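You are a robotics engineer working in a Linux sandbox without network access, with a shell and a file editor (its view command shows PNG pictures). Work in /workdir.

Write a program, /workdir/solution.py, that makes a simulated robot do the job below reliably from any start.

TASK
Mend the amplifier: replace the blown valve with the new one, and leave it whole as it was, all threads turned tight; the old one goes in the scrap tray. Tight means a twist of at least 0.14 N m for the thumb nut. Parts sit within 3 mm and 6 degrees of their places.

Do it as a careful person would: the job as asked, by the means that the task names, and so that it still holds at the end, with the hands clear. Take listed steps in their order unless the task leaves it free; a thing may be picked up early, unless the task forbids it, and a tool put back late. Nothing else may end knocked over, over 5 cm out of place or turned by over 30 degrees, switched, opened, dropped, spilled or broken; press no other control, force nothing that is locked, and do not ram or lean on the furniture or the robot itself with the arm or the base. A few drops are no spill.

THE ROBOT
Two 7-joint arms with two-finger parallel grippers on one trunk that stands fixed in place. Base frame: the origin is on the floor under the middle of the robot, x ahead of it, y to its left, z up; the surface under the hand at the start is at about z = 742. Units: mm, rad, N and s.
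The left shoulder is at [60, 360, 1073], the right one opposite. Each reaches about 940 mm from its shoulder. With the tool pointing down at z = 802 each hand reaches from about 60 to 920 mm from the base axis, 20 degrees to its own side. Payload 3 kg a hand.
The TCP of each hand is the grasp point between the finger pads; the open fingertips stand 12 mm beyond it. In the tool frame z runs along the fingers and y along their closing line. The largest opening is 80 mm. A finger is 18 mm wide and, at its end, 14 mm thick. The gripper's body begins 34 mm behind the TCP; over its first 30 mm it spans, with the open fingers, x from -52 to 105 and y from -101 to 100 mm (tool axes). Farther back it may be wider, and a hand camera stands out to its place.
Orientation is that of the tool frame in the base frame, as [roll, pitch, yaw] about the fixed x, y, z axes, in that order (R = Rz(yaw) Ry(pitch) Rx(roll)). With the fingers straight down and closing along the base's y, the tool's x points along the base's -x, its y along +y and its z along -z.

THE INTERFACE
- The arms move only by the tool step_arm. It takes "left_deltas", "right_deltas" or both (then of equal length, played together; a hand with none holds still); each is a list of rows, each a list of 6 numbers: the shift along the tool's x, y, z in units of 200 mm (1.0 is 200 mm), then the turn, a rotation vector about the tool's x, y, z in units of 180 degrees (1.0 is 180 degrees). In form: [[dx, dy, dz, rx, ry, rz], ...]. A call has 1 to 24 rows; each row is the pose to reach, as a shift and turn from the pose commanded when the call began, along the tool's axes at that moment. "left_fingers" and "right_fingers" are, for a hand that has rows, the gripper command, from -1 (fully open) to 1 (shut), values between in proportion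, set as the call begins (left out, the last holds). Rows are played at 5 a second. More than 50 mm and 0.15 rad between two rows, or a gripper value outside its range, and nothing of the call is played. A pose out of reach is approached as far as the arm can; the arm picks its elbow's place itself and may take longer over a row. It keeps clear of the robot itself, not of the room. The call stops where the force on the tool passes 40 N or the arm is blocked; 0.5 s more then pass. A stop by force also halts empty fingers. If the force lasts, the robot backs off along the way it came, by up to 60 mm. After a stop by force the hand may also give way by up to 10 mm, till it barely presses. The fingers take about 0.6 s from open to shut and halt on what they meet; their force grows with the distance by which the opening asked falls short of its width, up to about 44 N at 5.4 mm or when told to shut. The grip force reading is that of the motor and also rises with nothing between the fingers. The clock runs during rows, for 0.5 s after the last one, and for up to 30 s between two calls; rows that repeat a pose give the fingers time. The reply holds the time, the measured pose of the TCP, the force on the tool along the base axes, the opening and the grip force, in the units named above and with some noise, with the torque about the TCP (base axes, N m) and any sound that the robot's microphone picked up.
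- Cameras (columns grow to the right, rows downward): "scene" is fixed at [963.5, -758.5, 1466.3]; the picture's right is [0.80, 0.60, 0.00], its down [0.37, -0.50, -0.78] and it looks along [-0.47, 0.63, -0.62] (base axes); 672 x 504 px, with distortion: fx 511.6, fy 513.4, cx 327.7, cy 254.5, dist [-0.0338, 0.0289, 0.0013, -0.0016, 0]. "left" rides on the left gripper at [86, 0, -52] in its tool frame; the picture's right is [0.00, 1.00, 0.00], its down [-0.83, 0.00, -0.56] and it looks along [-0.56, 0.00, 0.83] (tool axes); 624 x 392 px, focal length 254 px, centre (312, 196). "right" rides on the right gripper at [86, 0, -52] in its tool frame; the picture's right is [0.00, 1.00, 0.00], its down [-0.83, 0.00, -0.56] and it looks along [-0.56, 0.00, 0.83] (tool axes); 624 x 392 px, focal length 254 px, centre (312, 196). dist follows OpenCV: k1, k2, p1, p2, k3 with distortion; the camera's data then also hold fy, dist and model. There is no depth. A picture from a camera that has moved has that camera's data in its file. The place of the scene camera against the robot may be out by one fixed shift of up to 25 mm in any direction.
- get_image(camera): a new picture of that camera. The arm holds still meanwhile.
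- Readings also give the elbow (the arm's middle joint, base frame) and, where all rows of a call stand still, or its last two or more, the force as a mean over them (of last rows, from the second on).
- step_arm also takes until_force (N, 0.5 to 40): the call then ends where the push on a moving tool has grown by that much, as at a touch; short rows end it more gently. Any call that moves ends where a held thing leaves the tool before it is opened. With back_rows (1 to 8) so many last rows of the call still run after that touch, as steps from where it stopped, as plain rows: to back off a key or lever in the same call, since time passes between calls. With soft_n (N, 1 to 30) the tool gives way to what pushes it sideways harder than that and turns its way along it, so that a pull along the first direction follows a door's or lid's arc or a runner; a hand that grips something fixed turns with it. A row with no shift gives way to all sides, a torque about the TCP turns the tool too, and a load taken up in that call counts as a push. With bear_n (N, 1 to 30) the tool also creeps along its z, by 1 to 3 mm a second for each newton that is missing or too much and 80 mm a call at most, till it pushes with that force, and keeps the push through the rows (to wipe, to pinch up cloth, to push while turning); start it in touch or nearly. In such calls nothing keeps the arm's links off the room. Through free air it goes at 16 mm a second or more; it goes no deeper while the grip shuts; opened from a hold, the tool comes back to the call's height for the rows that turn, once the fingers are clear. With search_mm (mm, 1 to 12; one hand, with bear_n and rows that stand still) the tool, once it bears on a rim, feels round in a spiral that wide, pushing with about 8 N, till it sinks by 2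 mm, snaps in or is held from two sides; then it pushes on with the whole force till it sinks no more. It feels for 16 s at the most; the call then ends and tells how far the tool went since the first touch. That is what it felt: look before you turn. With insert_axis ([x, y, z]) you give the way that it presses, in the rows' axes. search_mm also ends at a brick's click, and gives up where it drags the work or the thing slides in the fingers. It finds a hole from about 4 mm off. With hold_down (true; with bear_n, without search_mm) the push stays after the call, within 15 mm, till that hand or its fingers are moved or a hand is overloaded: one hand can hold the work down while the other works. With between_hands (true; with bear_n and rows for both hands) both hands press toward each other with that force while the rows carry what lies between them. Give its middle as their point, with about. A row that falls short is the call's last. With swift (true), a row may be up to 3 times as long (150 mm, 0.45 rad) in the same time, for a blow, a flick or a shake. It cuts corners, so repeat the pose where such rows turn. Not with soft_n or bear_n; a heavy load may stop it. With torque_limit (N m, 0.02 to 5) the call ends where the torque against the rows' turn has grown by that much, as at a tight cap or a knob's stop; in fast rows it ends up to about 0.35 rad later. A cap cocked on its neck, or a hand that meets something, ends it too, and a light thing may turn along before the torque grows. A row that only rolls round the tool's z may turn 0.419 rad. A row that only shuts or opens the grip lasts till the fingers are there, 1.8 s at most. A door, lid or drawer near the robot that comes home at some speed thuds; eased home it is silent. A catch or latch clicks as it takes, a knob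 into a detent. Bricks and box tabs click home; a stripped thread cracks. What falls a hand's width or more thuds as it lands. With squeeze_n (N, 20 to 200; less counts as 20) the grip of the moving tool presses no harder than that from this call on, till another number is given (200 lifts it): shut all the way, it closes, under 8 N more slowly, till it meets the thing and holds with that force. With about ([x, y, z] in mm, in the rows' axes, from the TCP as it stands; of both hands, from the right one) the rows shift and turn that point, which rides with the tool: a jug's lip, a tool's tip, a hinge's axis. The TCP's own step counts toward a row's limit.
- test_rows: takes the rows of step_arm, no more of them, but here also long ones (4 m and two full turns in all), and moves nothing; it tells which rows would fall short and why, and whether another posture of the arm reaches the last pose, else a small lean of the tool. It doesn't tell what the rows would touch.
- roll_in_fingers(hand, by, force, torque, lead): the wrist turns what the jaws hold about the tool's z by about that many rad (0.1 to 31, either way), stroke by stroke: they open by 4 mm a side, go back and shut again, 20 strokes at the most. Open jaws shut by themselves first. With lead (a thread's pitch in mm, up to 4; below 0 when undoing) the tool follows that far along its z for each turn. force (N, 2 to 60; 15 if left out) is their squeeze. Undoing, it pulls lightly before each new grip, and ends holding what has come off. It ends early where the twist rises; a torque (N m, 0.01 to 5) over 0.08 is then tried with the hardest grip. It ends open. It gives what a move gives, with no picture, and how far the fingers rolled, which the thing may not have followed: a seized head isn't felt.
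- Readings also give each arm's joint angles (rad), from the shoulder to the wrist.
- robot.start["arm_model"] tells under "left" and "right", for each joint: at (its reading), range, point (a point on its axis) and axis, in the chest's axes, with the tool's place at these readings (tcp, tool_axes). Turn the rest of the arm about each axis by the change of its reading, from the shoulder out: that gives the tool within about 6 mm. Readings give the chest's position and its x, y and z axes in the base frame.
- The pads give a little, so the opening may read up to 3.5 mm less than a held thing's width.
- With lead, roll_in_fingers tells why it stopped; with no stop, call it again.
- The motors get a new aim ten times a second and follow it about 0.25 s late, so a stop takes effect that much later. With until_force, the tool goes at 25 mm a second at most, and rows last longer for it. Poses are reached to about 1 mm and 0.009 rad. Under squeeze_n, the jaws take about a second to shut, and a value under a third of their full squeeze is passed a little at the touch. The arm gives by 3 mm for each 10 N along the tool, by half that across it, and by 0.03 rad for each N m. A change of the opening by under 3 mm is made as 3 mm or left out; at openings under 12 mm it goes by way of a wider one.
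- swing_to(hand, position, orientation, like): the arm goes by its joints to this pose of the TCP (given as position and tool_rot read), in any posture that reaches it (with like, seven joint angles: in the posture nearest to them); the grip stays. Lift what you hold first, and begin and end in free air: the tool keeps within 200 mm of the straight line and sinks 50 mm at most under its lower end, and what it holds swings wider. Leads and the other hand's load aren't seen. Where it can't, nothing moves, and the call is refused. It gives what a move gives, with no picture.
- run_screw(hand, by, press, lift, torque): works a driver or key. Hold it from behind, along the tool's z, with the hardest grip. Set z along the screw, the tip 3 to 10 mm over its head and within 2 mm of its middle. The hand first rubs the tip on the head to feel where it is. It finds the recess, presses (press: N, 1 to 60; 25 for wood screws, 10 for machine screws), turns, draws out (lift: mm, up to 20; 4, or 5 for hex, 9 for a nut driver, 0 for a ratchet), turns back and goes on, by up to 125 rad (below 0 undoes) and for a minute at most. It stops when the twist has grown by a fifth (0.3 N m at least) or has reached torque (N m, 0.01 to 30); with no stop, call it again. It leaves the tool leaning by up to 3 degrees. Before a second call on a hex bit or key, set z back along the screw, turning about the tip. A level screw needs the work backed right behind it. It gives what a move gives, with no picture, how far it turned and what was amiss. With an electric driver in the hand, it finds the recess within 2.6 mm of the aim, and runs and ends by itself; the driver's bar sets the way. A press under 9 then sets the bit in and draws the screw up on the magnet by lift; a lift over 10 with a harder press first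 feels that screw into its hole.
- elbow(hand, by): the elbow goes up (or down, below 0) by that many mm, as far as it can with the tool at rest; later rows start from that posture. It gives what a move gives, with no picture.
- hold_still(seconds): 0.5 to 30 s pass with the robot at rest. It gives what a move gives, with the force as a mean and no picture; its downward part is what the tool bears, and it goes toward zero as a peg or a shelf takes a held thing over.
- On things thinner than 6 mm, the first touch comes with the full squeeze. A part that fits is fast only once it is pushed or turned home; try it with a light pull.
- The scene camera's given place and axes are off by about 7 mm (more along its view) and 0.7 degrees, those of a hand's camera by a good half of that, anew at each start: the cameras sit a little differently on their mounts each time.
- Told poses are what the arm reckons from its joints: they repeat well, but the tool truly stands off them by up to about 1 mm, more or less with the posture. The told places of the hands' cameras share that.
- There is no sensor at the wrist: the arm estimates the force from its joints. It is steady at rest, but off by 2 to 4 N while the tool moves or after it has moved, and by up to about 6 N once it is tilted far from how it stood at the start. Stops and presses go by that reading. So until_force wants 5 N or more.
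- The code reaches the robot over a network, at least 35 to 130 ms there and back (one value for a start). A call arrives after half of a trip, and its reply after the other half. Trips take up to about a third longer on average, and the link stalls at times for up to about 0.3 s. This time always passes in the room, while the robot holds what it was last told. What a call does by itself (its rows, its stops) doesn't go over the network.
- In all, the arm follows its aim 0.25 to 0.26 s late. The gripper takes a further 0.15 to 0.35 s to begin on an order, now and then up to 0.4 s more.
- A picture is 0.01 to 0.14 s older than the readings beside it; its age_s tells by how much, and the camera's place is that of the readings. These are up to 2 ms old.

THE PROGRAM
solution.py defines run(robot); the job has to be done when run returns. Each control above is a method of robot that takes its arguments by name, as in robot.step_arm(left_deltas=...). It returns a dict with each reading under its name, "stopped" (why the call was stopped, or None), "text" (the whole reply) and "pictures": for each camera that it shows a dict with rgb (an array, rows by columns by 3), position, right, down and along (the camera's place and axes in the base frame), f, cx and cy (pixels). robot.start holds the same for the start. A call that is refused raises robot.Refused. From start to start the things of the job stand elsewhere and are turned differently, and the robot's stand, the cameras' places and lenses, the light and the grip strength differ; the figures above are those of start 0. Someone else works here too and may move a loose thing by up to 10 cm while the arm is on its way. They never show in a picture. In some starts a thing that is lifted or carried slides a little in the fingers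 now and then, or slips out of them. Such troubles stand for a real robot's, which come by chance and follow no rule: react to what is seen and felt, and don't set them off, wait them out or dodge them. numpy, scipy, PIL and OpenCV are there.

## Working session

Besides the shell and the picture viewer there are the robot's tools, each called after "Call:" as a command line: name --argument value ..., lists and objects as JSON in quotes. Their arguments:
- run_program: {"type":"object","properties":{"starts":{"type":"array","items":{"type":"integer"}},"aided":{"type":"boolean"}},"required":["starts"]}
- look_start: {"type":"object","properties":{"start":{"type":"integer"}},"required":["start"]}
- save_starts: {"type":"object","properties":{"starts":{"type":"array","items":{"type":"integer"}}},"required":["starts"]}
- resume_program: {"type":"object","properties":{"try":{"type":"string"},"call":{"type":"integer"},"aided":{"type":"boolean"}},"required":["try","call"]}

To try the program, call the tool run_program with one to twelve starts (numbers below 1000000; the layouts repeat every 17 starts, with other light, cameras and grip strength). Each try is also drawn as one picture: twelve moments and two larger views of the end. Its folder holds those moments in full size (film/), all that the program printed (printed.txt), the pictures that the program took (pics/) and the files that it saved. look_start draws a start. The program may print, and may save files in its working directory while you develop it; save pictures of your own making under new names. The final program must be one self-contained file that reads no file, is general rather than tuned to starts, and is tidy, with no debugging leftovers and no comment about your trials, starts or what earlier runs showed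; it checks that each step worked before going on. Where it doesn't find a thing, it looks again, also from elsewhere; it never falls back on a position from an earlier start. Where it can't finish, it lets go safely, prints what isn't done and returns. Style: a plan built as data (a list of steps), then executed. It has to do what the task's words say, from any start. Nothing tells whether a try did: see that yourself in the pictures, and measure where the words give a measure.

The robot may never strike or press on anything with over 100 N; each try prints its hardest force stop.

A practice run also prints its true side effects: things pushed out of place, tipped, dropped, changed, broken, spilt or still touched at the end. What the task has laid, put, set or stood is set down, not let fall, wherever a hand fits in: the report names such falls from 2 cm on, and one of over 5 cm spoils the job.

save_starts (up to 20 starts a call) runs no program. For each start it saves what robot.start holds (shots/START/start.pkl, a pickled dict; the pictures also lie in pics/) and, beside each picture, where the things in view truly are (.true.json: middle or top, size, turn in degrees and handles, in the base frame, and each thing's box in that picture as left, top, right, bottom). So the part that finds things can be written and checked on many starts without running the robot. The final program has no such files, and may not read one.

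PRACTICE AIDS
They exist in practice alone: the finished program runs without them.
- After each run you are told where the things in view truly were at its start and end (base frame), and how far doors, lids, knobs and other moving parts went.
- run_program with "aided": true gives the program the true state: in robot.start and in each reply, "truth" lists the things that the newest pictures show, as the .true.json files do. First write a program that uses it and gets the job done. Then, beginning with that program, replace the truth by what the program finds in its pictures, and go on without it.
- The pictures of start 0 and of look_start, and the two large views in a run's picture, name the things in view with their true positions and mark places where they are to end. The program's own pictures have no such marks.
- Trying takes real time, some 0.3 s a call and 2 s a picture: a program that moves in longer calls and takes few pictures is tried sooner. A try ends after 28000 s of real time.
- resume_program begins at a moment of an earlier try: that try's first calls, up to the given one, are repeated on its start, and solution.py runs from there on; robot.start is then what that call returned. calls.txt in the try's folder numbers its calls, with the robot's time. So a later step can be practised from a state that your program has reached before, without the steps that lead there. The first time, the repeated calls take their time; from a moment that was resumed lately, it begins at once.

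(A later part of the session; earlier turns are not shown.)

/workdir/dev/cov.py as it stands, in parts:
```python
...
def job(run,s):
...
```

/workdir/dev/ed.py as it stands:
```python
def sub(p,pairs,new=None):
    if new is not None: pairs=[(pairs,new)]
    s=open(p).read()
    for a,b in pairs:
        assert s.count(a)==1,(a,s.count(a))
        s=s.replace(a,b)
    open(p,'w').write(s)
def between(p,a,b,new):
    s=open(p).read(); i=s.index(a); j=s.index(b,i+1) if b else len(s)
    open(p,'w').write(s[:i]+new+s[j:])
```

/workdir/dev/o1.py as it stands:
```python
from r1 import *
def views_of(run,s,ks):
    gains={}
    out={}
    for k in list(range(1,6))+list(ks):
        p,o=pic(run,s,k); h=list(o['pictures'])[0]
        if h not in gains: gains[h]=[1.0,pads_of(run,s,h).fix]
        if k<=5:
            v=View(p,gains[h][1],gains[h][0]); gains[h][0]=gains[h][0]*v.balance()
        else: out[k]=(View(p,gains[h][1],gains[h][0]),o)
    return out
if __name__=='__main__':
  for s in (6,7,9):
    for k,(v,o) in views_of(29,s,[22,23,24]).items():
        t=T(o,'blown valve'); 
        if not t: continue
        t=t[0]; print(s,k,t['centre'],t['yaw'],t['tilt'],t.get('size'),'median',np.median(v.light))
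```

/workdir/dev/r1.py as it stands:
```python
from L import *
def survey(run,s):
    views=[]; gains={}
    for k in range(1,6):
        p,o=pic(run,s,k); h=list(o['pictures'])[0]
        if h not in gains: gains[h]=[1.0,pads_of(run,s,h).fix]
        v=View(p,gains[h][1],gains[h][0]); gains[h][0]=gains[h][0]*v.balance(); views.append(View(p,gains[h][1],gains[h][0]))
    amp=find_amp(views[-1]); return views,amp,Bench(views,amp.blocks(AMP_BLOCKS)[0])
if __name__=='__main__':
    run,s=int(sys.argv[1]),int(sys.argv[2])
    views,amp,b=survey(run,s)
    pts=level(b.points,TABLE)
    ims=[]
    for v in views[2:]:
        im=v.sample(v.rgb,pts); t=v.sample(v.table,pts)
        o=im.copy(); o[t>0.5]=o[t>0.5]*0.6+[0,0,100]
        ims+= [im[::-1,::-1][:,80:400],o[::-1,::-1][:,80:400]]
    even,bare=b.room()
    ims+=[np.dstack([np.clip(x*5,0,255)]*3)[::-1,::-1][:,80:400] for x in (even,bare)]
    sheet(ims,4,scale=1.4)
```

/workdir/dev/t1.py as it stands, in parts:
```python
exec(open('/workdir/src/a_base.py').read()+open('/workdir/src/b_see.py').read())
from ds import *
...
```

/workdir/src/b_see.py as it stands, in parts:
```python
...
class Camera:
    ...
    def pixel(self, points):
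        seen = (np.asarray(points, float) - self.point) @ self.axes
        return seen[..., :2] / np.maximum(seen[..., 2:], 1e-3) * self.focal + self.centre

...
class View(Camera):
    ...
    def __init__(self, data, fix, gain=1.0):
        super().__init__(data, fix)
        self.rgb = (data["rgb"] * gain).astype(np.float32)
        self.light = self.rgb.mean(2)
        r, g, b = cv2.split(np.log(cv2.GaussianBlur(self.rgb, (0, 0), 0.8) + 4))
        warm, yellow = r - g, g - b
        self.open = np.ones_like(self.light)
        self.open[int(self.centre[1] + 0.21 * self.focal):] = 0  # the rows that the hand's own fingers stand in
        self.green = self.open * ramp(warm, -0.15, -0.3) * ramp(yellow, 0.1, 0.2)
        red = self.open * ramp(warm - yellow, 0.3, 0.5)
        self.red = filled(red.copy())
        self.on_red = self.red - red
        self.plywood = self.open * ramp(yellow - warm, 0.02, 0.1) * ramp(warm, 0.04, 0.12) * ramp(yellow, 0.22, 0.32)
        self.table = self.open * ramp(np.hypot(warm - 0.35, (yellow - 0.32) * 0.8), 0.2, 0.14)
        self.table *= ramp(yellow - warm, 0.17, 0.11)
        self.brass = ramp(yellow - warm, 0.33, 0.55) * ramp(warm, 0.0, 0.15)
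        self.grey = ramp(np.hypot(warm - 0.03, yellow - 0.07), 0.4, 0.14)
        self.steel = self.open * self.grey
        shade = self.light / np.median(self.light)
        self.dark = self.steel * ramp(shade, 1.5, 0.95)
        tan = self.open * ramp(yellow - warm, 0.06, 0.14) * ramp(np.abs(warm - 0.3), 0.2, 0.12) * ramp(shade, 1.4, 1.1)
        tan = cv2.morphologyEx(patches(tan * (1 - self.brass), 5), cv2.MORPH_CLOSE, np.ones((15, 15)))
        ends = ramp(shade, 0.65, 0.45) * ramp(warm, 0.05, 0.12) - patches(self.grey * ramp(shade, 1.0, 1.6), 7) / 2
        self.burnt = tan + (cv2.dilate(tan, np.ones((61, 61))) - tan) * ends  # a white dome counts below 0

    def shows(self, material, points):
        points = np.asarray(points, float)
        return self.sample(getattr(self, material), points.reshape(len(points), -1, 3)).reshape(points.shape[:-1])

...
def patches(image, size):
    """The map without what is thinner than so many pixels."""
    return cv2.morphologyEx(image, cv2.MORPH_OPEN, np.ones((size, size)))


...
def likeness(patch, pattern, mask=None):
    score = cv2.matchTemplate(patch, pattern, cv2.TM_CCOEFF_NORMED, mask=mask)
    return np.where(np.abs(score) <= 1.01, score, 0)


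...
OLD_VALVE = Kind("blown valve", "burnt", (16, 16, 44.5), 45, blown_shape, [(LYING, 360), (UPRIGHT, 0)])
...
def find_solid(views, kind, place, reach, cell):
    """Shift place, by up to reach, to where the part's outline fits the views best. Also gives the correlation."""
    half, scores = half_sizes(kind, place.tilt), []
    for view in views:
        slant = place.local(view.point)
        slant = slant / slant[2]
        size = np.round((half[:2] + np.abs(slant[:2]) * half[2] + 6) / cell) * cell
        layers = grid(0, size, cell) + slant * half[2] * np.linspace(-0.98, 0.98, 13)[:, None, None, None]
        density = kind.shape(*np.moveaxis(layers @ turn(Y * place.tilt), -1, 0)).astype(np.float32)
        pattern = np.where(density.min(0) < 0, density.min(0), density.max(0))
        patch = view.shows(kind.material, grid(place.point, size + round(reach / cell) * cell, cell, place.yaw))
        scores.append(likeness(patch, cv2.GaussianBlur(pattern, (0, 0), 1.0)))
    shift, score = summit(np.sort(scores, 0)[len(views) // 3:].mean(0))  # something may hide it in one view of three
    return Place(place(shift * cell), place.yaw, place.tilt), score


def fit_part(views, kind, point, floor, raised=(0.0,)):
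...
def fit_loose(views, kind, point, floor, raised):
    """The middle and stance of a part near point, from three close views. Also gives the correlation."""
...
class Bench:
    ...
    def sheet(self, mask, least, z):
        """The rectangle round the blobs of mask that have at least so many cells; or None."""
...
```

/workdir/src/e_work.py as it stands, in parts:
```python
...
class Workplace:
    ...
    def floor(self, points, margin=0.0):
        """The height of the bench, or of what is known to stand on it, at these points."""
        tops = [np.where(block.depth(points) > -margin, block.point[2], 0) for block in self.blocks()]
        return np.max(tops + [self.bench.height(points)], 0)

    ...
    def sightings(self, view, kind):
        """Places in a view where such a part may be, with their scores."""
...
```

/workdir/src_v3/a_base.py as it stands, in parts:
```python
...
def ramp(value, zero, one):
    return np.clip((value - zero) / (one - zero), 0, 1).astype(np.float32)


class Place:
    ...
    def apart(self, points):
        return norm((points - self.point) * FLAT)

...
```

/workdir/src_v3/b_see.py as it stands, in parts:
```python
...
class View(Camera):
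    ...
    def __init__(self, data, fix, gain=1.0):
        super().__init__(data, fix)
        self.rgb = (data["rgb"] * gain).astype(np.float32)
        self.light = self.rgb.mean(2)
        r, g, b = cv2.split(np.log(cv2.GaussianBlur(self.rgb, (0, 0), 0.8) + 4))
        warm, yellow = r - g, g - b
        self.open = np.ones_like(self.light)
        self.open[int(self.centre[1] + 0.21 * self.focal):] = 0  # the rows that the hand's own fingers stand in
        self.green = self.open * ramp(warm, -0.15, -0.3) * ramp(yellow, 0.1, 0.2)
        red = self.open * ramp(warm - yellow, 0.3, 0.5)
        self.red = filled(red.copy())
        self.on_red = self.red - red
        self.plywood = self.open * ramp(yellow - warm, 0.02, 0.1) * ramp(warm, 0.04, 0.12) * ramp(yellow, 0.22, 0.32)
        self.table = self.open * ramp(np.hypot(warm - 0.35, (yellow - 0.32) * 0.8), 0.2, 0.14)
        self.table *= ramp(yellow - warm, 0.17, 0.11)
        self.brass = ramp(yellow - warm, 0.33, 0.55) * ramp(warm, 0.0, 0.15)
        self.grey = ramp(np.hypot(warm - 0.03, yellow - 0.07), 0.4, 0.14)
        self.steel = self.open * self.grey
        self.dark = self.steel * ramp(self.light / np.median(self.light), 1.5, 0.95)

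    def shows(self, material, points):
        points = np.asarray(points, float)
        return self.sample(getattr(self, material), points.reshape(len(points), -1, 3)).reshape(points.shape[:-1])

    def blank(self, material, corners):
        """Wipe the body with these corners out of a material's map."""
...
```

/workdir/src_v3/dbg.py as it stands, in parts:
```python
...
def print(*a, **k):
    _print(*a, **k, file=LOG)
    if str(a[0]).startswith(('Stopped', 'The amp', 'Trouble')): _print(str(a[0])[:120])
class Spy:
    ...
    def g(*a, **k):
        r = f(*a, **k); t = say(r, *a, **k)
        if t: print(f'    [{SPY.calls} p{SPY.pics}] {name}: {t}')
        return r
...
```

```bash
cd /workdir && awk '/^7 lay/{f=1} f' runs/032_start6/log.txt | grep -vE "sightings|follow" | cut -c1-260 | sed -e 's/truth {.*blown valve/truth blown/' | head -40; echo; awk '/^7 lay/{f=1} f' runs/032_start10/log.txt | grep -vE "sightings|follow" | sed -e 's/truth {.*blown valve/truth blown/' | cut -c1-260 | head -50
```

```text
7 lay the blown valve in the scrap tray (call 236, pic 14, t 391.2) q2 0.382 -0.227
    [240] grasp left blown valve at [773.6 160.8 868.5] yaw 7 z-axis [   0.    0. -100.] middle [ 0.  0. 27.] lean 0 w 29.0 cost ()
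    [252 p15] take: l [773.9 161.3 867.7] d[ 0.3  0.5 -0.8] F[-0.4, 0.2, 1.9] w28.5/27.2
      [253] heard: pop
    [253] DROP ('drop', 'blown valve', 1, 20, 8) l [773.6 161.  889.9] d[ 0.   0.2 -0.4] F[-1.0, -0.5, 1.5] w28.5/27.2
   !! Trouble the blown valve slipped out of the left hand | check_hold:779 < play:1983 < rise:820 < take_valve:1637 < <lambda>:1664 < fetch:1253 < scrap_valve:1664
      l [773.4 161.1 927.9] d[-0.2  0.3 -0.6] F[-0.5, -1.4, 2.5] w0.0/30.7 [0.154, 0.761, 0.166, 1.316, -0.133, 1.077, 0.459]
      r [ 380.  -470.  1100.2] d[0.  0.  0.2] F[-1.2, -2.0, 1.5] w80.0/0.0 [-0.066, -0.71, -0.227, 2.63, -0.162, 1.211, -0.182]
      truth blown': [([722.0, 154.0, 812.0], -82.0, 95)], 'scrap t
Trouble while I tried to lay the blown valve in the scrap tray: the blown valve slipped out of the left hand.
7 lay the blown valve in the scrap tray (call 262, pic 18, t 424.8) q2 0.169 -0.243
    [278 p21] fit_loose: scrap tray (<[ 524.2 -177.2  762. ] 160.0>, 0.93) floor 750.0 truth [([524.0, -178.0, 762.0], -21.0, 0)]
    [278 p21] examine: scrap tray guess <[ 525.1 -176.7  762. ] 160.0> -> <[ 524.2 -177.2  762. ] 160.0>
    [278 p21] find_tray: share [0.0, 0.0, 0.18] old [([722.0, 154.0, 812.0], -82.0, 95)]
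    [290 p24] fit_loose: blown valve (<[773.6 160.8 841.5] 0.0>, 0.00) floor 795.5 truth [([722.0, 154.0, 812.0], -82.0, 95)]
    [290 p24] examine: blown valve guess <[773.6 160.8   0. ] -82.9> -> None
    [314 p30] fit_loose: blown valve (<[342.5 196.7 852.1] 182.0 t90>, 0.41) floor 836.1000770696945 truth [([722.0, 154.0, 812.0], -82.0, 95)]
    [314 p30] examine: blown valve guess <[396.  181.3 852.1] 26.0 t90> -> None
    [329 p33] fit_loose: blown valve (<[564.  407.5 756. ] 340.0 t90>, 0.58) floor 740.0 truth [([722.0, 154.0, 812.0], -82.0, 95)]
    [329 p33] examine: blown valve guess <[605.7 439.4 756. ] 44.0 t90> -> None
    [345 p36] fit_loose: blown valve (<[720.5 154.2 811.5] 186.0 t90>, 0.86) floor 795.5 truth [([722.0, 154.0, 812.0], -82.0, 95)]
    [345 p36] examine: blown valve guess <[738.2 154.9 811.5] 8.0 t90> -> <[720.5 154.2 811.2] 186.0 t92>
    [346] grasp left blown valve at [701.6 152.  812.8] yaw 6 z-axis [  3.  11. -99.] middle [-19.   -0.    2.4] lean -90 w 29.0 cost (2.67)
    [360 p36] take: l [700.8 151.7 813.3] d[-0.8 -0.3  0.5] F[1.0, -0.4, 1.6] w27.8/26.8
      [373] NOTE right hand out of reach, approached as far as the arm can: row 5 (row 5: the arm would meet the other arm; short by 22.0 mm and 0.0 rad)
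      [378] ELBOW right [174.9, -410.0, 1375.0] [2.03, -0.361, -1.365, 2.147, -0.391, 1.1, -0.709] [500.5, -75.0, 1063.4]
    [378 p36] feel: touched r [ 500.5  -75.  1063.4] d[  0.5 -56.    0. ] F[-0.2, -1.1, -0.1] w56.0/0.1
   !! Trouble the fingers met the blown valve on their way round it | hand_over:1347 < bring_to:1356 < scrap_valve:1666 < wrapped:1949
      l [ 500.4   19.4 1031.8] d[ 0.6  0.5 -0.1] F[-1.3, 2.5, 1.2] w27.8/26.2 [0.201, 0.07, 0.464, 2.098, -0.028, 0.976, -0.894]
      r [ 500.5  -75.  1063.4] d[  0.5 -56.    0. ] F[-0.2, -1.1, -0.1] w56.0/0.1 [2.03, -0.361, -1.365, 2.147, -0.391, 1.1, -0.709]
      truth blown': [([500.0, -1.0, 1026.0], -179.0, 92)], 'scrap 
Trouble while I tried to lay the blown valve in the scrap tray: the fingers met the blown valve on their way round it.
7 lay the blown valve in the scrap tray (call 382, pic 39, t 609.3) q2 0.464 -1.367
    [397 p39] feel: touched r [ 500.4  -76.  1069. ] d[  0.4 -57.    0. ] F[0.1, -1.9, 3.9] w56.0/0.0
   !! Trouble the fingers met the blown valve on their way round it | hand_over:1347 < bring_to:1356 < scrap_valve:1666 < wrapped:1949
      l [ 500.2   17.3 1036.2] d[ 0.2 -1.7  3.8] F[-1.2, 4.9, 3.6] w27.8/26.9 [-0.665, 1.133, 1.738, 1.998, -1.096, 1.515, -0.208]
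      r [ 500.4  -76.  1069. ] d[  0.4 -57.    0. ] F[0.1, -1.9, 3.9] w56.0/0.0 [2.136, -0.635, -1.375, 2.121, -0.66, 1.23, -0.515]
      truth blown': [([500.0, -3.0, 1031.0], -180.0, 93)], 'scrap 
Trouble while I tried to lay the blown valve in the scrap tray: the fingers met the blown valve on their way round it.
7 lay the blown valve in the scrap tray (call 401, pic 42, t 631.4) q2 1.738 -1.374

7 lay the blown valve in the scrap tray (call 242, pic 14, t 397.4) q2 0.173 -0.14
    [246] grasp left blown valve at [767.5 230.  868.5] yaw 23 z-axis [   0.    0. -100.] middle [ 0.  0. 27.] lean 0 w 29.0 cost ()
    [253 p15] take: l [767.2 229.9 868.2] d[-0.2  0.2 -0.4] F[0.9, 0.0, 1.3] w28.4/25.6
      [254] heard: pop
    [274 p15] take: r [ 499.7  -19.1 1031.4] d[-0.5 -0.1 -0.5] F[-3.9, -0.6, 1.1] w30.6/25.8
    [291 p18] fit_loose: scrap tray (<[ 358.5 -141.4  762. ] 46.0>, 0.92) floor 750.0 truth [([359.0, -142.0, 762.0], -136.0, 0)]
    [291 p18] examine: scrap tray guess <[ 355.3 -138.4  762. ] 40.0> -> <[ 358.5 -141.4  762. ] 46.0>
    LIE ('lie', 'scrap tray', 1, (0, 120), 8)
    [291 p18] find_tray: share [0.0, 0.0, 0.0] old [([352.0, -126.0, 878.0], -156.0, 90)]
    [295 p18] lower: -2.4 r [344.8 -35.3 768.6] d[-0.5 -0.3  0. ] F[-2.5, 0.2, 2.7] w30.6/26.0
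    [313 p21] fit_loose: scrap tray (<[308.9  12.3 762. ] 32.0>, 0.01) floor 750.0 truth [([359.0, -142.0, 762.0], -136.0, 0)]
    [313 p21] examine: scrap tray guess <[358.5 -21.4 762. ] 46.0> -> None
      [325] SWING left [-0.168, -0.7, -0.143, 2.634, -0.096, 1.199, -0.243] [379.7, 469.9, 1099.4]
    [339 p27] fit_loose: scrap tray (<[ 358.1 -141.5  766. ] 44.0>, 0.90) floor 750.0 truth [([359.0, -142.0, 762.0], -136.0, 0)]
    [339 p27] examine: scrap tray guess <[ 361.7 -143.1  762. ] 44.0> -> <[ 358.1 -141.5  766. ] 44.0>
    [339 p27] find_tray: share [0.0, 0.0, 0.05] old [([358.0, -16.0, 765.0], 129.0, 92)]
   !! Trouble the blown valve does not lie in the scrap tray | scrap_valve:1677 < wrapped:1949
      l [ 379.7  469.9 1099.4] d[-0.3 -0.1 -0.6] F[0.1, 0.3, 0.5] w47.3/0.0 [-0.168, -0.7, -0.143, 2.634, -0.096, 1.199, -0.243]
      r [ 362.9 -151.8  880. ] d[-1.  -0.1  0. ] F[-2.2, -0.9, 1.1] w41.6/0.1 [0.719, -0.136, -0.126, 2.827, -0.042, 0.452, -1.19]
      truth blown': [([358.0, -16.0, 765.0], 129.0, 92)], 'scrap tray': [([359.0, -142.0, 762.0], -136.0, 0)]}
Trouble while I tried to lay the blown valve in the scrap tray: the blown valve does not lie in the scrap tray.
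7 lay the blown valve in the scrap tray (call 345, pic 30, t 562.2) q2 -0.145 -0.143
    [360 p33] fit_loose: scrap tray (<[ 358.3 -141.3  762. ] 44.0>, 0.90) floor 750.0 truth [([359.0, -142.0, 762.0], -136.0, 0)]
    [360 p33] examine: scrap tray guess <[ 358.1 -141.5  766. ] 44.0> -> <[ 358.3 -141.3  762. ] 44.0>
    [360 p33] find_tray: share [0.0, 0.0, 0.07] old [([358.0, -16.0, 765.0], 129.0, 92)]
    [385 p39] fit_loose: blown valve (<[354.9 -11.9 766. ] 46.0 t90>, 0.81) floor 750.0 truth [([358.0, -16.0, 765.0], 129.0, 92)]
    [385 p39] examine: blown valve guess <[357.6 -17.4 766. ] 46.0 t90> -> <[354.9 -11.9 765.7] 46.0 t92>
    [386] grasp left blown valve at [368.2   1.8 766.9] yaw -134 z-axis [  -3.   -3. -100.] middle [-19.  -0.   2.] lean -90 w 29.0 cost (1.85)
    [397 p39] take: l [368.3   2.4 766.9] d[0.2 0.4 0.2] F[-0.4, -0.2, 0.2] w27.6/26.1
      [413] NOTE right hand out of reach, approached as far as the arm can: row 5 (row 5: the arm would meet the other arm; short by 22.0 mm and 0.0 rad)
      [417] ELBOW right [184.0, -421.1, 1368.8] [2.058, -0.412, -1.375, 2.145, -0.443, 1.117, -0.668] [500.1, -74.7, 1063.5]
    [418 p39] feel: touched r [ 500.1  -75.1 1060.2] d[  0.1 -56.1   0. ] F[-1.4, -2.3, 0.7] w55.6/0.1
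   !! Trouble the fingers met the blown valve on their way round it | hand_over:1347 < bring_to:1356 < scrap_valve:1666 < wrapped:1949
      l [ 499.9   18.5 1031.8] d[-0.1 -0.5 -0.2] F[0.1, 1.3, 0.5] w27.6/25.4 [0.339, 0.068, 0.323, 2.094, -0.017, 0.977, -0.901]
      r [ 500.1  -75.1 1060.2] d[  0.1 -56.1   0. ] F[-1.4, -2.3, 0.7] w55.6/0.1 [2.063, -0.407, -1.384, 2.149, -0.44, 1.11, -0.672]
      truth blown': [([500.0, -2.0, 1023.0], -175.0, 89)], 'scrap tray': [([359.0, -142.0, 762.0], -136.0, 0)]}
Trouble while I tried to lay the blown valve in the scrap tray: the fingers met the blown valve on their way round it.
7 lay the blown valve in the scrap tray (call 422, pic 42, t 679.5) q2 0.323 -1.386
    [437 p42] feel: touched r [ 499.8  -75.2 1066.3] d[ -0.2 -56.2   0. ] F[-3.4, -2.6, 2.5] w55.6/0.0
   !! Trouble the fingers met the blown valve on their way round it | hand_over:1347 < bring_to:1356 < scrap_valve:1666 < wrapped:1949
      l [ 501.1   17.7 1036. ] d[ 1.1 -1.3  4. ] F[-0.8, 3.8, 2.0] w27.6/26.2 [-0.475, 0.157, 1.168, 2.082, -0.166, 0.998, -0.792]
      r [ 499.8  -75.2 1066.3] d[ -0.2 -56.2   0. ] F[-3.4, -2.6, 2.5] w55.6/0.0 [2.035, -0.384, -1.361, 2.142, -0.41, 1.115, -0.693]
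      truth blown': [([501.0, -4.0, 1029.0], -177.0, 89)], 'scrap tray': [([359.0, -142.0, 762.0], -136.0, 0)]}
Trouble while I tried to lay the blown valve in the scrap tray: the fingers met the blown valve on their way round it.
7 lay the blown valve in the scrap tray (call 441, pic 45, t 699.4) q2 1.168 -1.354
      [442] STOP stopped in row 1 (left hand): the force on the tool passed its limit at 44 N (the readings are from after the stop) (hand on the other arm); the commanded pose is now the measured one
   !! Trouble the left hand was stopped in row 1 (left hand): the force on the tool passed its limit at 44 N (the readings are from after the stop) (hand on the other arm); the commanded pose is now the measured one | play:773 < play:1984 < move:797 < come_to_
      l [ 498.2   28.7 1058.9] d[0. 0. 0.] F[1.8, 1.1, -11.6] w27.6/25.3 [-0.475, 0.112, 1.168, 2.032, -0.169, 1.126, -0.78]
      r [ 499.9  -75.1 1066.8] d[ -0.1 -56.1   0.5] F[-1.6, -2.6, 2.5] w69.6/0.1 [2.03, -0.384, -1.354, 2.145, -0.415, 1.114, -0.689]
      truth blown': [([499.0, 5.0, 1055.0], -160.0, 85)], 'scrap tray': [([359.0, -142.0, 762.0], -136.0, 0)]}
```

```bash
cd /workdir && for s in 2 5; do awk '/^7 lay/{f=1} f' runs/032_start$s/log.txt | grep -vE "follow|scrap tray \(|scrap tray guess|^      [lr] \[" | sed -e 's/truth {.*blown valve/truth blown/' | cut -c1-240 | head -42; echo; done
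```

```text
    [234] grasp left blown valve at [729.9 -13.2 868.5] yaw -34 z-axis [   0.    0. -100.] middle [ 0.  0. 27.] lean 0 w 29.0 cost ()
    [241 p15] take: l [729.9 -13.1 868.4] d[ 0.  -0.1 -0.2] F[-3.3, -0.2, -1.0] w28.5/29.4
      [242] heard: pop
    [262 p15] take: r [ 500.  -19. 1032.] d[0. 0. 0.] F[1.5, -0.7, 1.3] w30.6/28.0
    LIE ('lie', 'scrap tray', 1, (110, 0), 8)
    [279 p18] find_tray: share [0.0, 0.01, 0.0] old [([585.0, -532.0, 878.0], 98.0, 91)]
    [283 p18] lower: -3.0 r [ 667.2 -531.8  760. ] d[-0.7 -0.4  0. ] F[0.7, -1.0, 2.3] w30.6/27.9
    [322 p27] find_tray: share [0.0, 0.0, 0.0] old [([686.0, -540.0, 756.0], -84.0, 94)]
   !! Trouble the blown valve does not lie in the scrap tray | scrap_valve:1677 < wrapped:1949
      truth blown': [([686.0, -540.0, 756.0], -84.0, 94)], 'scrap tray': [([576.0, -537.0, 760.0], -9.0, 6)]}
Trouble while I tried to lay the blown valve in the scrap tray: the blown valve does not lie in the scrap tray.
    [343 p33] find_tray: share [0.0, 0.0, 0.0] old [([686.0, -540.0, 756.0], -84.0, 94)]
    [353 p36] sightings: blown valve ((<[ 372.7 -758.3  756. ] 74.0 t90>, 0.71), (<[ 524.9 -471.5  766. ] 8.0 t90>, 0.71), (<[ 530.7 -760.   756. ] 98.0 t90>, 0.69))
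    [353 p36] sightings: blown valve ((<[ 450.5 -400.8  798. ] 14.0 t90>, 0.69), (<[ 377.6 -599.7  766. ] 206.0 t90>, 0.64), (<[ 429.9 -618.7  766. ] 68.0 t90>, 0.63))
    [353 p36] sightings: blown valve ((<[ 696.  -553.1  758. ] 344.0 t90>, 0.71), (<[ 436.7 -399.2  766. ] 290.0 t90>, 0.65), (<[ 312.9 -134.6  756. ] 48.0 t90>, 0.63))
    [367 p39] fit_loose: blown valve (<[ 525.5 -467.1  766. ] 16.0 t90>, 0.65) floor 750.0 truth [([686.0, -540.0, 756.0], -84.0, 94)]
    [367 p39] examine: blown valve guess <[ 524.9 -471.5  766. ] 8.0 t90> -> None
    [382 p42] fit_loose: blown valve (<[ 441.7 -387.   766. ] 70.0 t90>, 0.57) floor 750.0 truth [([686.0, -540.0, 756.0], -84.0, 94)]
    [382 p42] examine: blown valve guess <[ 450.5 -400.8  798. ] 14.0 t90> -> None
    [397 p45] fit_loose: blown valve (<[ 524.1 -592.3  766. ] 350.0 t90>, 0.61) floor 750.0 truth [([686.0, -540.0, 756.0], -84.0, 94)]
    [397 p45] examine: blown valve guess <[ 523.6 -590.   766. ] 338.0 t90> -> None
    [412 p48] fit_loose: blown valve (<[ 395.1 -590.6  766. ] 356.0 t90>, 0.61) floor 750.0 truth [([686.0, -540.0, 756.0], -84.0, 94)]
    [412 p48] examine: blown valve guess <[ 377.6 -599.7  766. ] 206.0 t90> -> None
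    [427 p51] fit_loose: blown valve (<[ 451.1 -642.3  766. ] 26.0 t90>, 0.61) floor 750.0 truth [([686.0, -540.0, 756.0], -84.0, 94)]
    [427 p51] examine: blown valve guess <[ 429.9 -618.7  766. ] 68.0 t90> -> None
    [431 p52] sightings: blown valve ((<[ 523.8 -590.2  766. ] 346.0 t90>, 0.72), (<[ 528.4 -761.   756. ] 104.0 t90>, 0.69), (<[ 358.2 -758.1  756. ] 68.0 t90>, 0.69))
    [445 p55] fit_loose: blown valve (<[ 528.4 -682.6  766. ] -6.0 t90>, 0.75) floor 750.0 truth [([686.0, -540.0, 756.0], -84.0, 94)]
    [445 p55] examine: blown valve guess <[ 523.9 -674.6  766. ] 334.0 t90> -> <[ 528.4 -682.6  765.6] -6.0 t92>
    [446] grasp right blown valve at [ 509.6 -680.6  768.4] yaw -6 z-axis [  -4.    0. -100.] middle [-19.  -0.   2.] lean 90 w 32.0 cost (4.73)
    [460 p55] shut: r [ 509.9 -680.5  768.3] d[ 0.3  0.1 -0.1] F[0.1, 0.0, 1.8] w0.0/25.1
   !! Trouble the right hand missed the blown valve | take:876 < grasp:1247 < grasp:1899 < pick:1233 < take_valve:1643 < <lambda>:1664
      truth blown': [([686.0, -540.0, 756.0], -84.0, 94)], 'scrap tray': [([576.0, -537.0, 760.0], -9.0, 6)]}
Trouble while I tried to lay the blown valve in the scrap tray: the right hand missed the blown valve.
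    [481 p61] find_tray: share [0.0, 0.0, 0.0] old [([686.0, -540.0, 756.0], -84.0, 94)]
    [491 p64] sightings: blown valve ((<[ 527.5 -764.2  756. ] 102.0 t90>, 0.67), (<[ 356.6 -761.4  756. ] 96.0 t90>, 0.60), (<[ 479.8 -760.   756. ] 108.0 t90>, 0.59))
    [491 p64] sightings: blown valve ((<[ 691.1 -539.4  758. ] -6.0 t90>, 0.78), (<[ 535.1 -759.4  756. ] 84.0 t90>, 0.74), (<[ 319.5 -753.2  756. ] 78.0 t90>, 0.73))
    [491 p64] sightings: blown valve ((<[ 529.1 -784.   784.5] 0.0>, 0.72), (<[ 315.2 -790.   756. ] 90.0 t90>, 0.71), (<[ 392.9 -666.   794.5] 0.0>, 0.63))
    [503 p67] fit_loose: blown valve (<[ 694.6 -534.6  756. ] 4.0 t90>, 0.64) floor 740.0 truth [([686.0, -540.0, 756.0], -84.0, 94)]
    [503 p67] examine: blown valve guess <[ 691.1 -539.4  758. ] -6.0 t90> -> None
    [518 p70] fit_loose: blown valve (<[ 400.6 -375.2  766. ] 68.0 t90>, 0.57) floor 750.0 truth [([686.0, -540.0, 756.0], -84.0, 94)]
    [518 p70] examine: blown valve guess <[ 426.5 -421.7  798. ] 62.0 t90> -> None
    [533 p73] fit_loose: blown valve (<[ 323.3 -753.2  756. ] 46.0 t90>, 0.53) floor 740.0 truth [([686.0, -540.0, 756.0], -84.0, 94)]

    [245] grasp left blown valve at [732.3  -1.3 868.5] yaw -22 z-axis [   0.    0. -100.] middle [ 0.  0. 27.] lean 0 w 29.0 cost ()
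    [252 p15] take: l [732.2  -1.  868.9] d[-0.4  0.1 -0.1] F[-0.7, 0.5, 0.3] w28.6/25.3
      [253] heard: pop
    [254] DROP ('drop', 'blown valve', 1, 35, 8) l [709.3   7.6 903.8] d[-1.2 -0.2 -2.2] F[-1.3, 0.2, -1.9] w28.6/26.1
   !! Trouble the blown valve slipped out of the left hand | check_hold:779 < play:1983 < move:797 < take_valve:1638 < <lambda>:1664 < fetch:1253 < scrap_valve:1664
      truth blown': [([523.0, 155.0, 756.0], -158.0, 92)], 'scrap tray': [([376.0, -387.0, 762.0], 40.0, 0)]}
Trouble while I tried to lay the blown valve in the scrap tray: the blown valve slipped out of the left hand.
    [278 p21] find_tray: share [0.0, 0.0, 0.01] old [([523.0, 155.0, 756.0], -158.0, 92)]
    [289 p24] sightings: blown valve ((<[523.5 155.3 756. ] 106.0 t90>, 0.90), (<[611.4 232.2 851.3] 6.0 t90>, 0.68), (<[549.  384.5 756. ] 32.0 t90>, 0.66))
    [289 p24] sightings: blown valve ((<[535.3 161.1 756. ] 122.0 t90>, 0.83))
    [289 p24] sightings: blown valve ((<[335.8 267.3 756. ] 182.0 t90>, 0.70), (<[334.6 191.9 756. ] 184.0 t90>, 0.68), (<[335.8 393.8 756. ] 284.0 t90>, 0.64))
    [303 p27] fit_loose: blown valve (<[519.7 155.3 756. ] 108.0 t90>, 0.84) floor 740.0 truth [([523.0, 155.0, 756.0], -158.0, 92)]
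    [303 p27] examine: blown valve guess <[523.5 155.3 756. ] 106.0 t90> -> <[519.7 155.3 755.7] 108.0 t92>
    [306] grasp right blown valve at [525.5 137.3 758.4] yaw -252 z-axis [   1.   -4. -100.] middle [-19.  -0.   2.] lean 90 w 32.0 cost (2.20)
    [319 p27] take: r [525.  136.9 759.2] d[-0.5 -0.4  0.8] F[1.6, -0.1, 0.4] w31.0/25.2
    [336 p30] find_tray: share [0.0, 0.0, 0.01] old [([381.0, -379.0, 878.0], 152.0, 90)]
    [340 p30] lower: 2.1 r [ 360.2 -399.   773.1] d[-0.9  0.2  0. ] F[1.2, -1.2, 1.0] w31.0/24.3
    [357 p33] find_tray: share [0.43, 0.42, 0.44] old [([379.0, -391.0, 769.0], 132.0, 92)]
The amplifier is mended.
END 357 33 569.8
```

```bash
cd /workdir/dev && cat > o4.py <<'EOF'
from o1 import *
for run,s,ks in ((32,2,[34,35,36,53,54,55,65,66,67]),(32,10,[34,35,36,37,38,39]),(32,5,[22,23,25,26,27]),(32,6,[25,26,34,35,36]),(32,11,[22,23,25,26,27])):
    for k,(v,o) in views_of(run,s,ks).items():
        m=lambda a:(round(float(np.median(v.light[a>0.9]))) if (a>0.9).sum()>2000 else None)
        t=T(o,'blown valve'); g=None
        if t:
            c=np.array(t[0]['centre']); x,y=np.round(v.pixel(c+[0,0,10])).astype(int)
            if 5<x<618 and 5<y<250: g=np.round(np.median(v.rgb[y-5:y+6,x-5:x+6].reshape(-1,3),0)); g=(g.tolist(),round(g.mean()))
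        print(run,s,k,'med',round(np.median(v.light)),'green',m(v.green),'table',m(v.table),'ply',m(v.plywood),'glass',g)
EOF
python o4.py
```

```text
32 2 34 med 112 green 62 table 84 ply 146 glass ([113.0, 89.0, 61.0], 88)
32 2 35 med 134 green 76 table 85 ply 169 glass ([117.0, 89.0, 54.0], 87)
32 2 36 med 105 green 74 table 74 ply 175 glass ([119.0, 93.0, 62.0], 91)
32 2 53 med 95 green 59 table 92 ply 132 glass None
32 2 54 med 97 green 51 table 62 ply 125 glass ([123.0, 102.0, 76.0], 100)
32 2 55 med 96 green 43 table 72 ply 135 glass None
32 2 65 med 129 green 66 table 72 ply 151 glass ([108.0, 84.0, 51.0], 81)
32 2 66 med 81 green 69 table 76 ply 118 glass ([119.0, 93.0, 60.0], 91)
32 2 67 med 123 green 64 table 73 ply 182 glass ([118.0, 92.0, 56.0], 89)
32 10 34 med 69 green 50 table 68 ply 99 glass ([98.0, 74.0, 47.0], 73)
32 10 35 med 64 green 57 table 70 ply 115 glass ([92.0, 71.0, 45.0], 69)
32 10 36 med 72 green 45 table 67 ply 110 glass ([92.0, 69.0, 43.0], 68)
32 10 37 med 52 green 44 table 36 ply 97 glass ([84.0, 64.0, 39.0], 62)
32 10 38 med 60 green 42 table 58 ply 89 glass ([90.0, 68.0, 40.0], 66)
32 10 39 med 59 green 39 table 51 ply 90 glass ([84.0, 65.0, 39.0], 63)
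32 5 22 med 111 green 80 table 104 ply 171 glass ([138.0, 108.0, 66.0], 104)
32 5 23 med 106 green None table 104 ply 98 glass ([143.0, 111.0, 70.0], 108)
32 5 25 med 101 green None table 94 ply 106 glass ([143.0, 112.0, 70.0], 108)
32 5 26 med 102 green None table 96 ply 103 glass ([140.0, 110.0, 68.0], 106)
32 5 27 med 97 green None table 87 ply 105 glass ([139.0, 109.0, 68.0], 105)
32 6 25 med 85 green 61 table 77 ply 102 glass ([102.0, 79.0, 49.0], 77)
32 6 26 med 77 green None table 70 ply 69 glass ([102.0, 82.0, 60.0], 81)
32 6 34 med 73 green None table 69 ply 65 glass ([102.0, 80.0, 51.0], 78)
32 6 35 med 80 green 66 table 76 ply 79 glass ([107.0, 83.0, 50.0], 80)
32 6 36 med 73 green None table 69 ply 48 glass ([96.0, 75.0, 45.0], 72)
32 11 22 med 94 green 70 table 80 ply 141 glass ([109.0, 85.0, 56.0], 83)
32 11 23 med 90 green 66 table 87 ply 123 glass ([110.0, 84.0, 57.0], 84)
32 11 25 med 73 green 62 table 71 ply 112 glass None
32 11 26 med 88 green 65 table 82 ply 126 glass None
32 11 27 med 77 green 61 table 74 ply 120 glass None
```

```bash
cd /workdir/dev && python - <<'EOF'
from ed import *
p='/workdir/src/b_see.py'
between(p,'''        shade = self.light / np.median(self.light)
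''','''
    def shows(''','''        self.dark = self.steel * ramp(self.light / np.median(self.light), 1.5, 0.95)
        shade = self.light / np.median(self.light / (1 + 0.6 * self.plywood - 0.25 * self.green))
        tan = self.open * ramp(yellow - warm, 0.06, 0.14) * ramp(np.abs(warm - 0.3), 0.2, 0.12) * ramp(shade, 1.5, 1.3)
        tan = cv2.morphologyEx(patches(tan * (1 - self.brass), 5), cv2.MORPH_CLOSE, np.ones((15, 15)))
        ends = ramp(shade, 0.7, 0.5) * ramp(warm, 0.05, 0.12) - patches(self.grey * ramp(shade, 1.0, 1.6), 7) / 2
        self.burnt = tan + (cv2.dilate(tan, np.ones((61, 61))) - tan) * ends  # a white dome counts below 0
''')
sub(p,'''        scores.append(likeness(patch, cv2.GaussianBlur(pattern, (0, 0), 1.0)))
''','''        scores.append(likeness(patch, cv2.GaussianBlur(pattern, (0, 0), 1.0)))
        if pattern.min() < 0:  # no fit without the dome
            dome = np.minimum(pattern, 0)
            scores[-1] *= ramp(cv2.matchTemplate(patch, dome / dome.sum(), cv2.TM_CCORR), 0.1, -0.15)
''')
EOF
cat > o5.py <<'EOF'
from o1 import *
from cov import job
from multiprocessing import Pool
cases=[(29,6,[22,23,24]),(29,6,[25,26,27]),(29,7,[22,23,24]),(29,9,[22,23,24]),(32,2,[34,35,36]),(32,2,[53,54,55]),(32,2,[65,66,67]),(32,10,[34,35,36]),(32,10,[37,38,39]),(32,5,[22,23,24]),(32,5,[25,26,27]),(32,6,[25,26,27]),(32,6,[34,35,36]),(32,11,[22,23,24]),(32,11,[25,26,27])]
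def one(a):
    run,s,ks=a; out=[]; ims=[]
    j=job(run,s); j.parts=[]
    vs=views_of(run,s,ks)
    c=next(np.array(T(o,'blown valve')[0]['centre']) for v,o in vs.values() if T(o,'blown valve'))
    for k,(v,o) in vs.items():
        r=sorted(j.sightings(v,OLD_VALVE),key=lambda f:-f[1])
        tr=max([sc for p,sc in r if p.apart(c)<30],default=0); fa=max([sc for p,sc in r if p.apart(c)>=30],default=0)
        out.append(f'{tr:.2f}/{fa:.2f}'); ims.append(np.dstack([np.clip(128+127*v.burnt,0,255)]*3)[:280])
    pl,sc=fit_loose([vs[k][0] for k in ks],OLD_VALVE,c+[8,-8,0],j.floor(c),[0,4,8,14,22])
    return f'{run} {s} {ks} '+' '.join(out)+f' -> off {np.round(pl.point-c,1)} t{math.degrees(pl.tilt):.0f} sc {sc:.2f}',ims
if __name__=='__main__':
    I=[]
    with Pool(2) as P:
        for t,ims in P.imap(one,cases): print(t); I+=ims
    sheet(I[12:30],3,scale=.8)
EOF
python o5.py
```

```text
29 6 [22, 23, 24] 0.72/0.67 0.84/0.00 0.79/0.56 -> off [-1.6 -0.3  0.5] t90 sc 0.84
29 6 [25, 26, 27] 0.84/0.00 0.76/0.46 0.82/0.00 -> off [-1.5  0.4  0.5] t90 sc 0.83
29 7 [22, 23, 24] 0.89/0.54 0.88/0.00 0.84/0.66 -> off [ 0.3 -0.2  0. ] t0 sc 0.81
29 9 [22, 23, 24] 0.89/0.00 0.78/0.00 0.00/0.70 -> off [-0.4  0.4  0. ] t90 sc 0.84
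32 2 [34, 35, 36] 0.00/0.00 0.00/0.00 0.69/0.66 -> off [12.   0.9  0. ] t90 sc 0.70
32 2 [53, 54, 55] 0.00/0.48 0.67/0.00 0.00/0.00 -> off [10.7 -8.   0. ] t90 sc 0.33
32 2 [65, 66, 67] 0.69/0.00 0.69/0.00 0.66/0.00 -> off [10.1  6.9  4. ] t90 sc 0.69
32 10 [34, 35, 36] 0.80/0.00 0.00/0.51 0.00/0.64 -> off [-2.6  5.9  5. ] t90 sc 0.51
32 10 [37, 38, 39] 0.80/0.00 0.71/0.73 0.55/0.61 -> off [ 0.1 -0.7  1. ] t90 sc 0.75
32 5 [22, 23, 24] 0.89/0.65 0.84/0.00 0.60/0.62 -> off [2.4 3.5 0. ] t90 sc 0.84
32 5 [25, 26, 27] 0.88/0.75 0.78/0.65 0.73/0.61 -> off [-3.2  0.3  0. ] t90 sc 0.82
32 6 [25, 26, 27] 0.84/0.00 0.68/0.54 0.80/0.55 -> off [-0.9  0.3 -0.5] t90 sc 0.81
32 6 [34, 35, 36] 0.85/0.00 0.87/0.00 0.84/0.00 -> off [-1.6  0.2 -0.5] t90 sc 0.86
32 11 [22, 23, 24] 0.61/0.66 0.52/0.51 0.48/0.70 -> off [ 29.5 -33.9   9. ] t90 sc 0.70
32 11 [25, 26, 27] 0.00/0.00 0.00/0.00 0.00/0.00 -> off [ 8. -8.  1.] t90 sc 0.00
```

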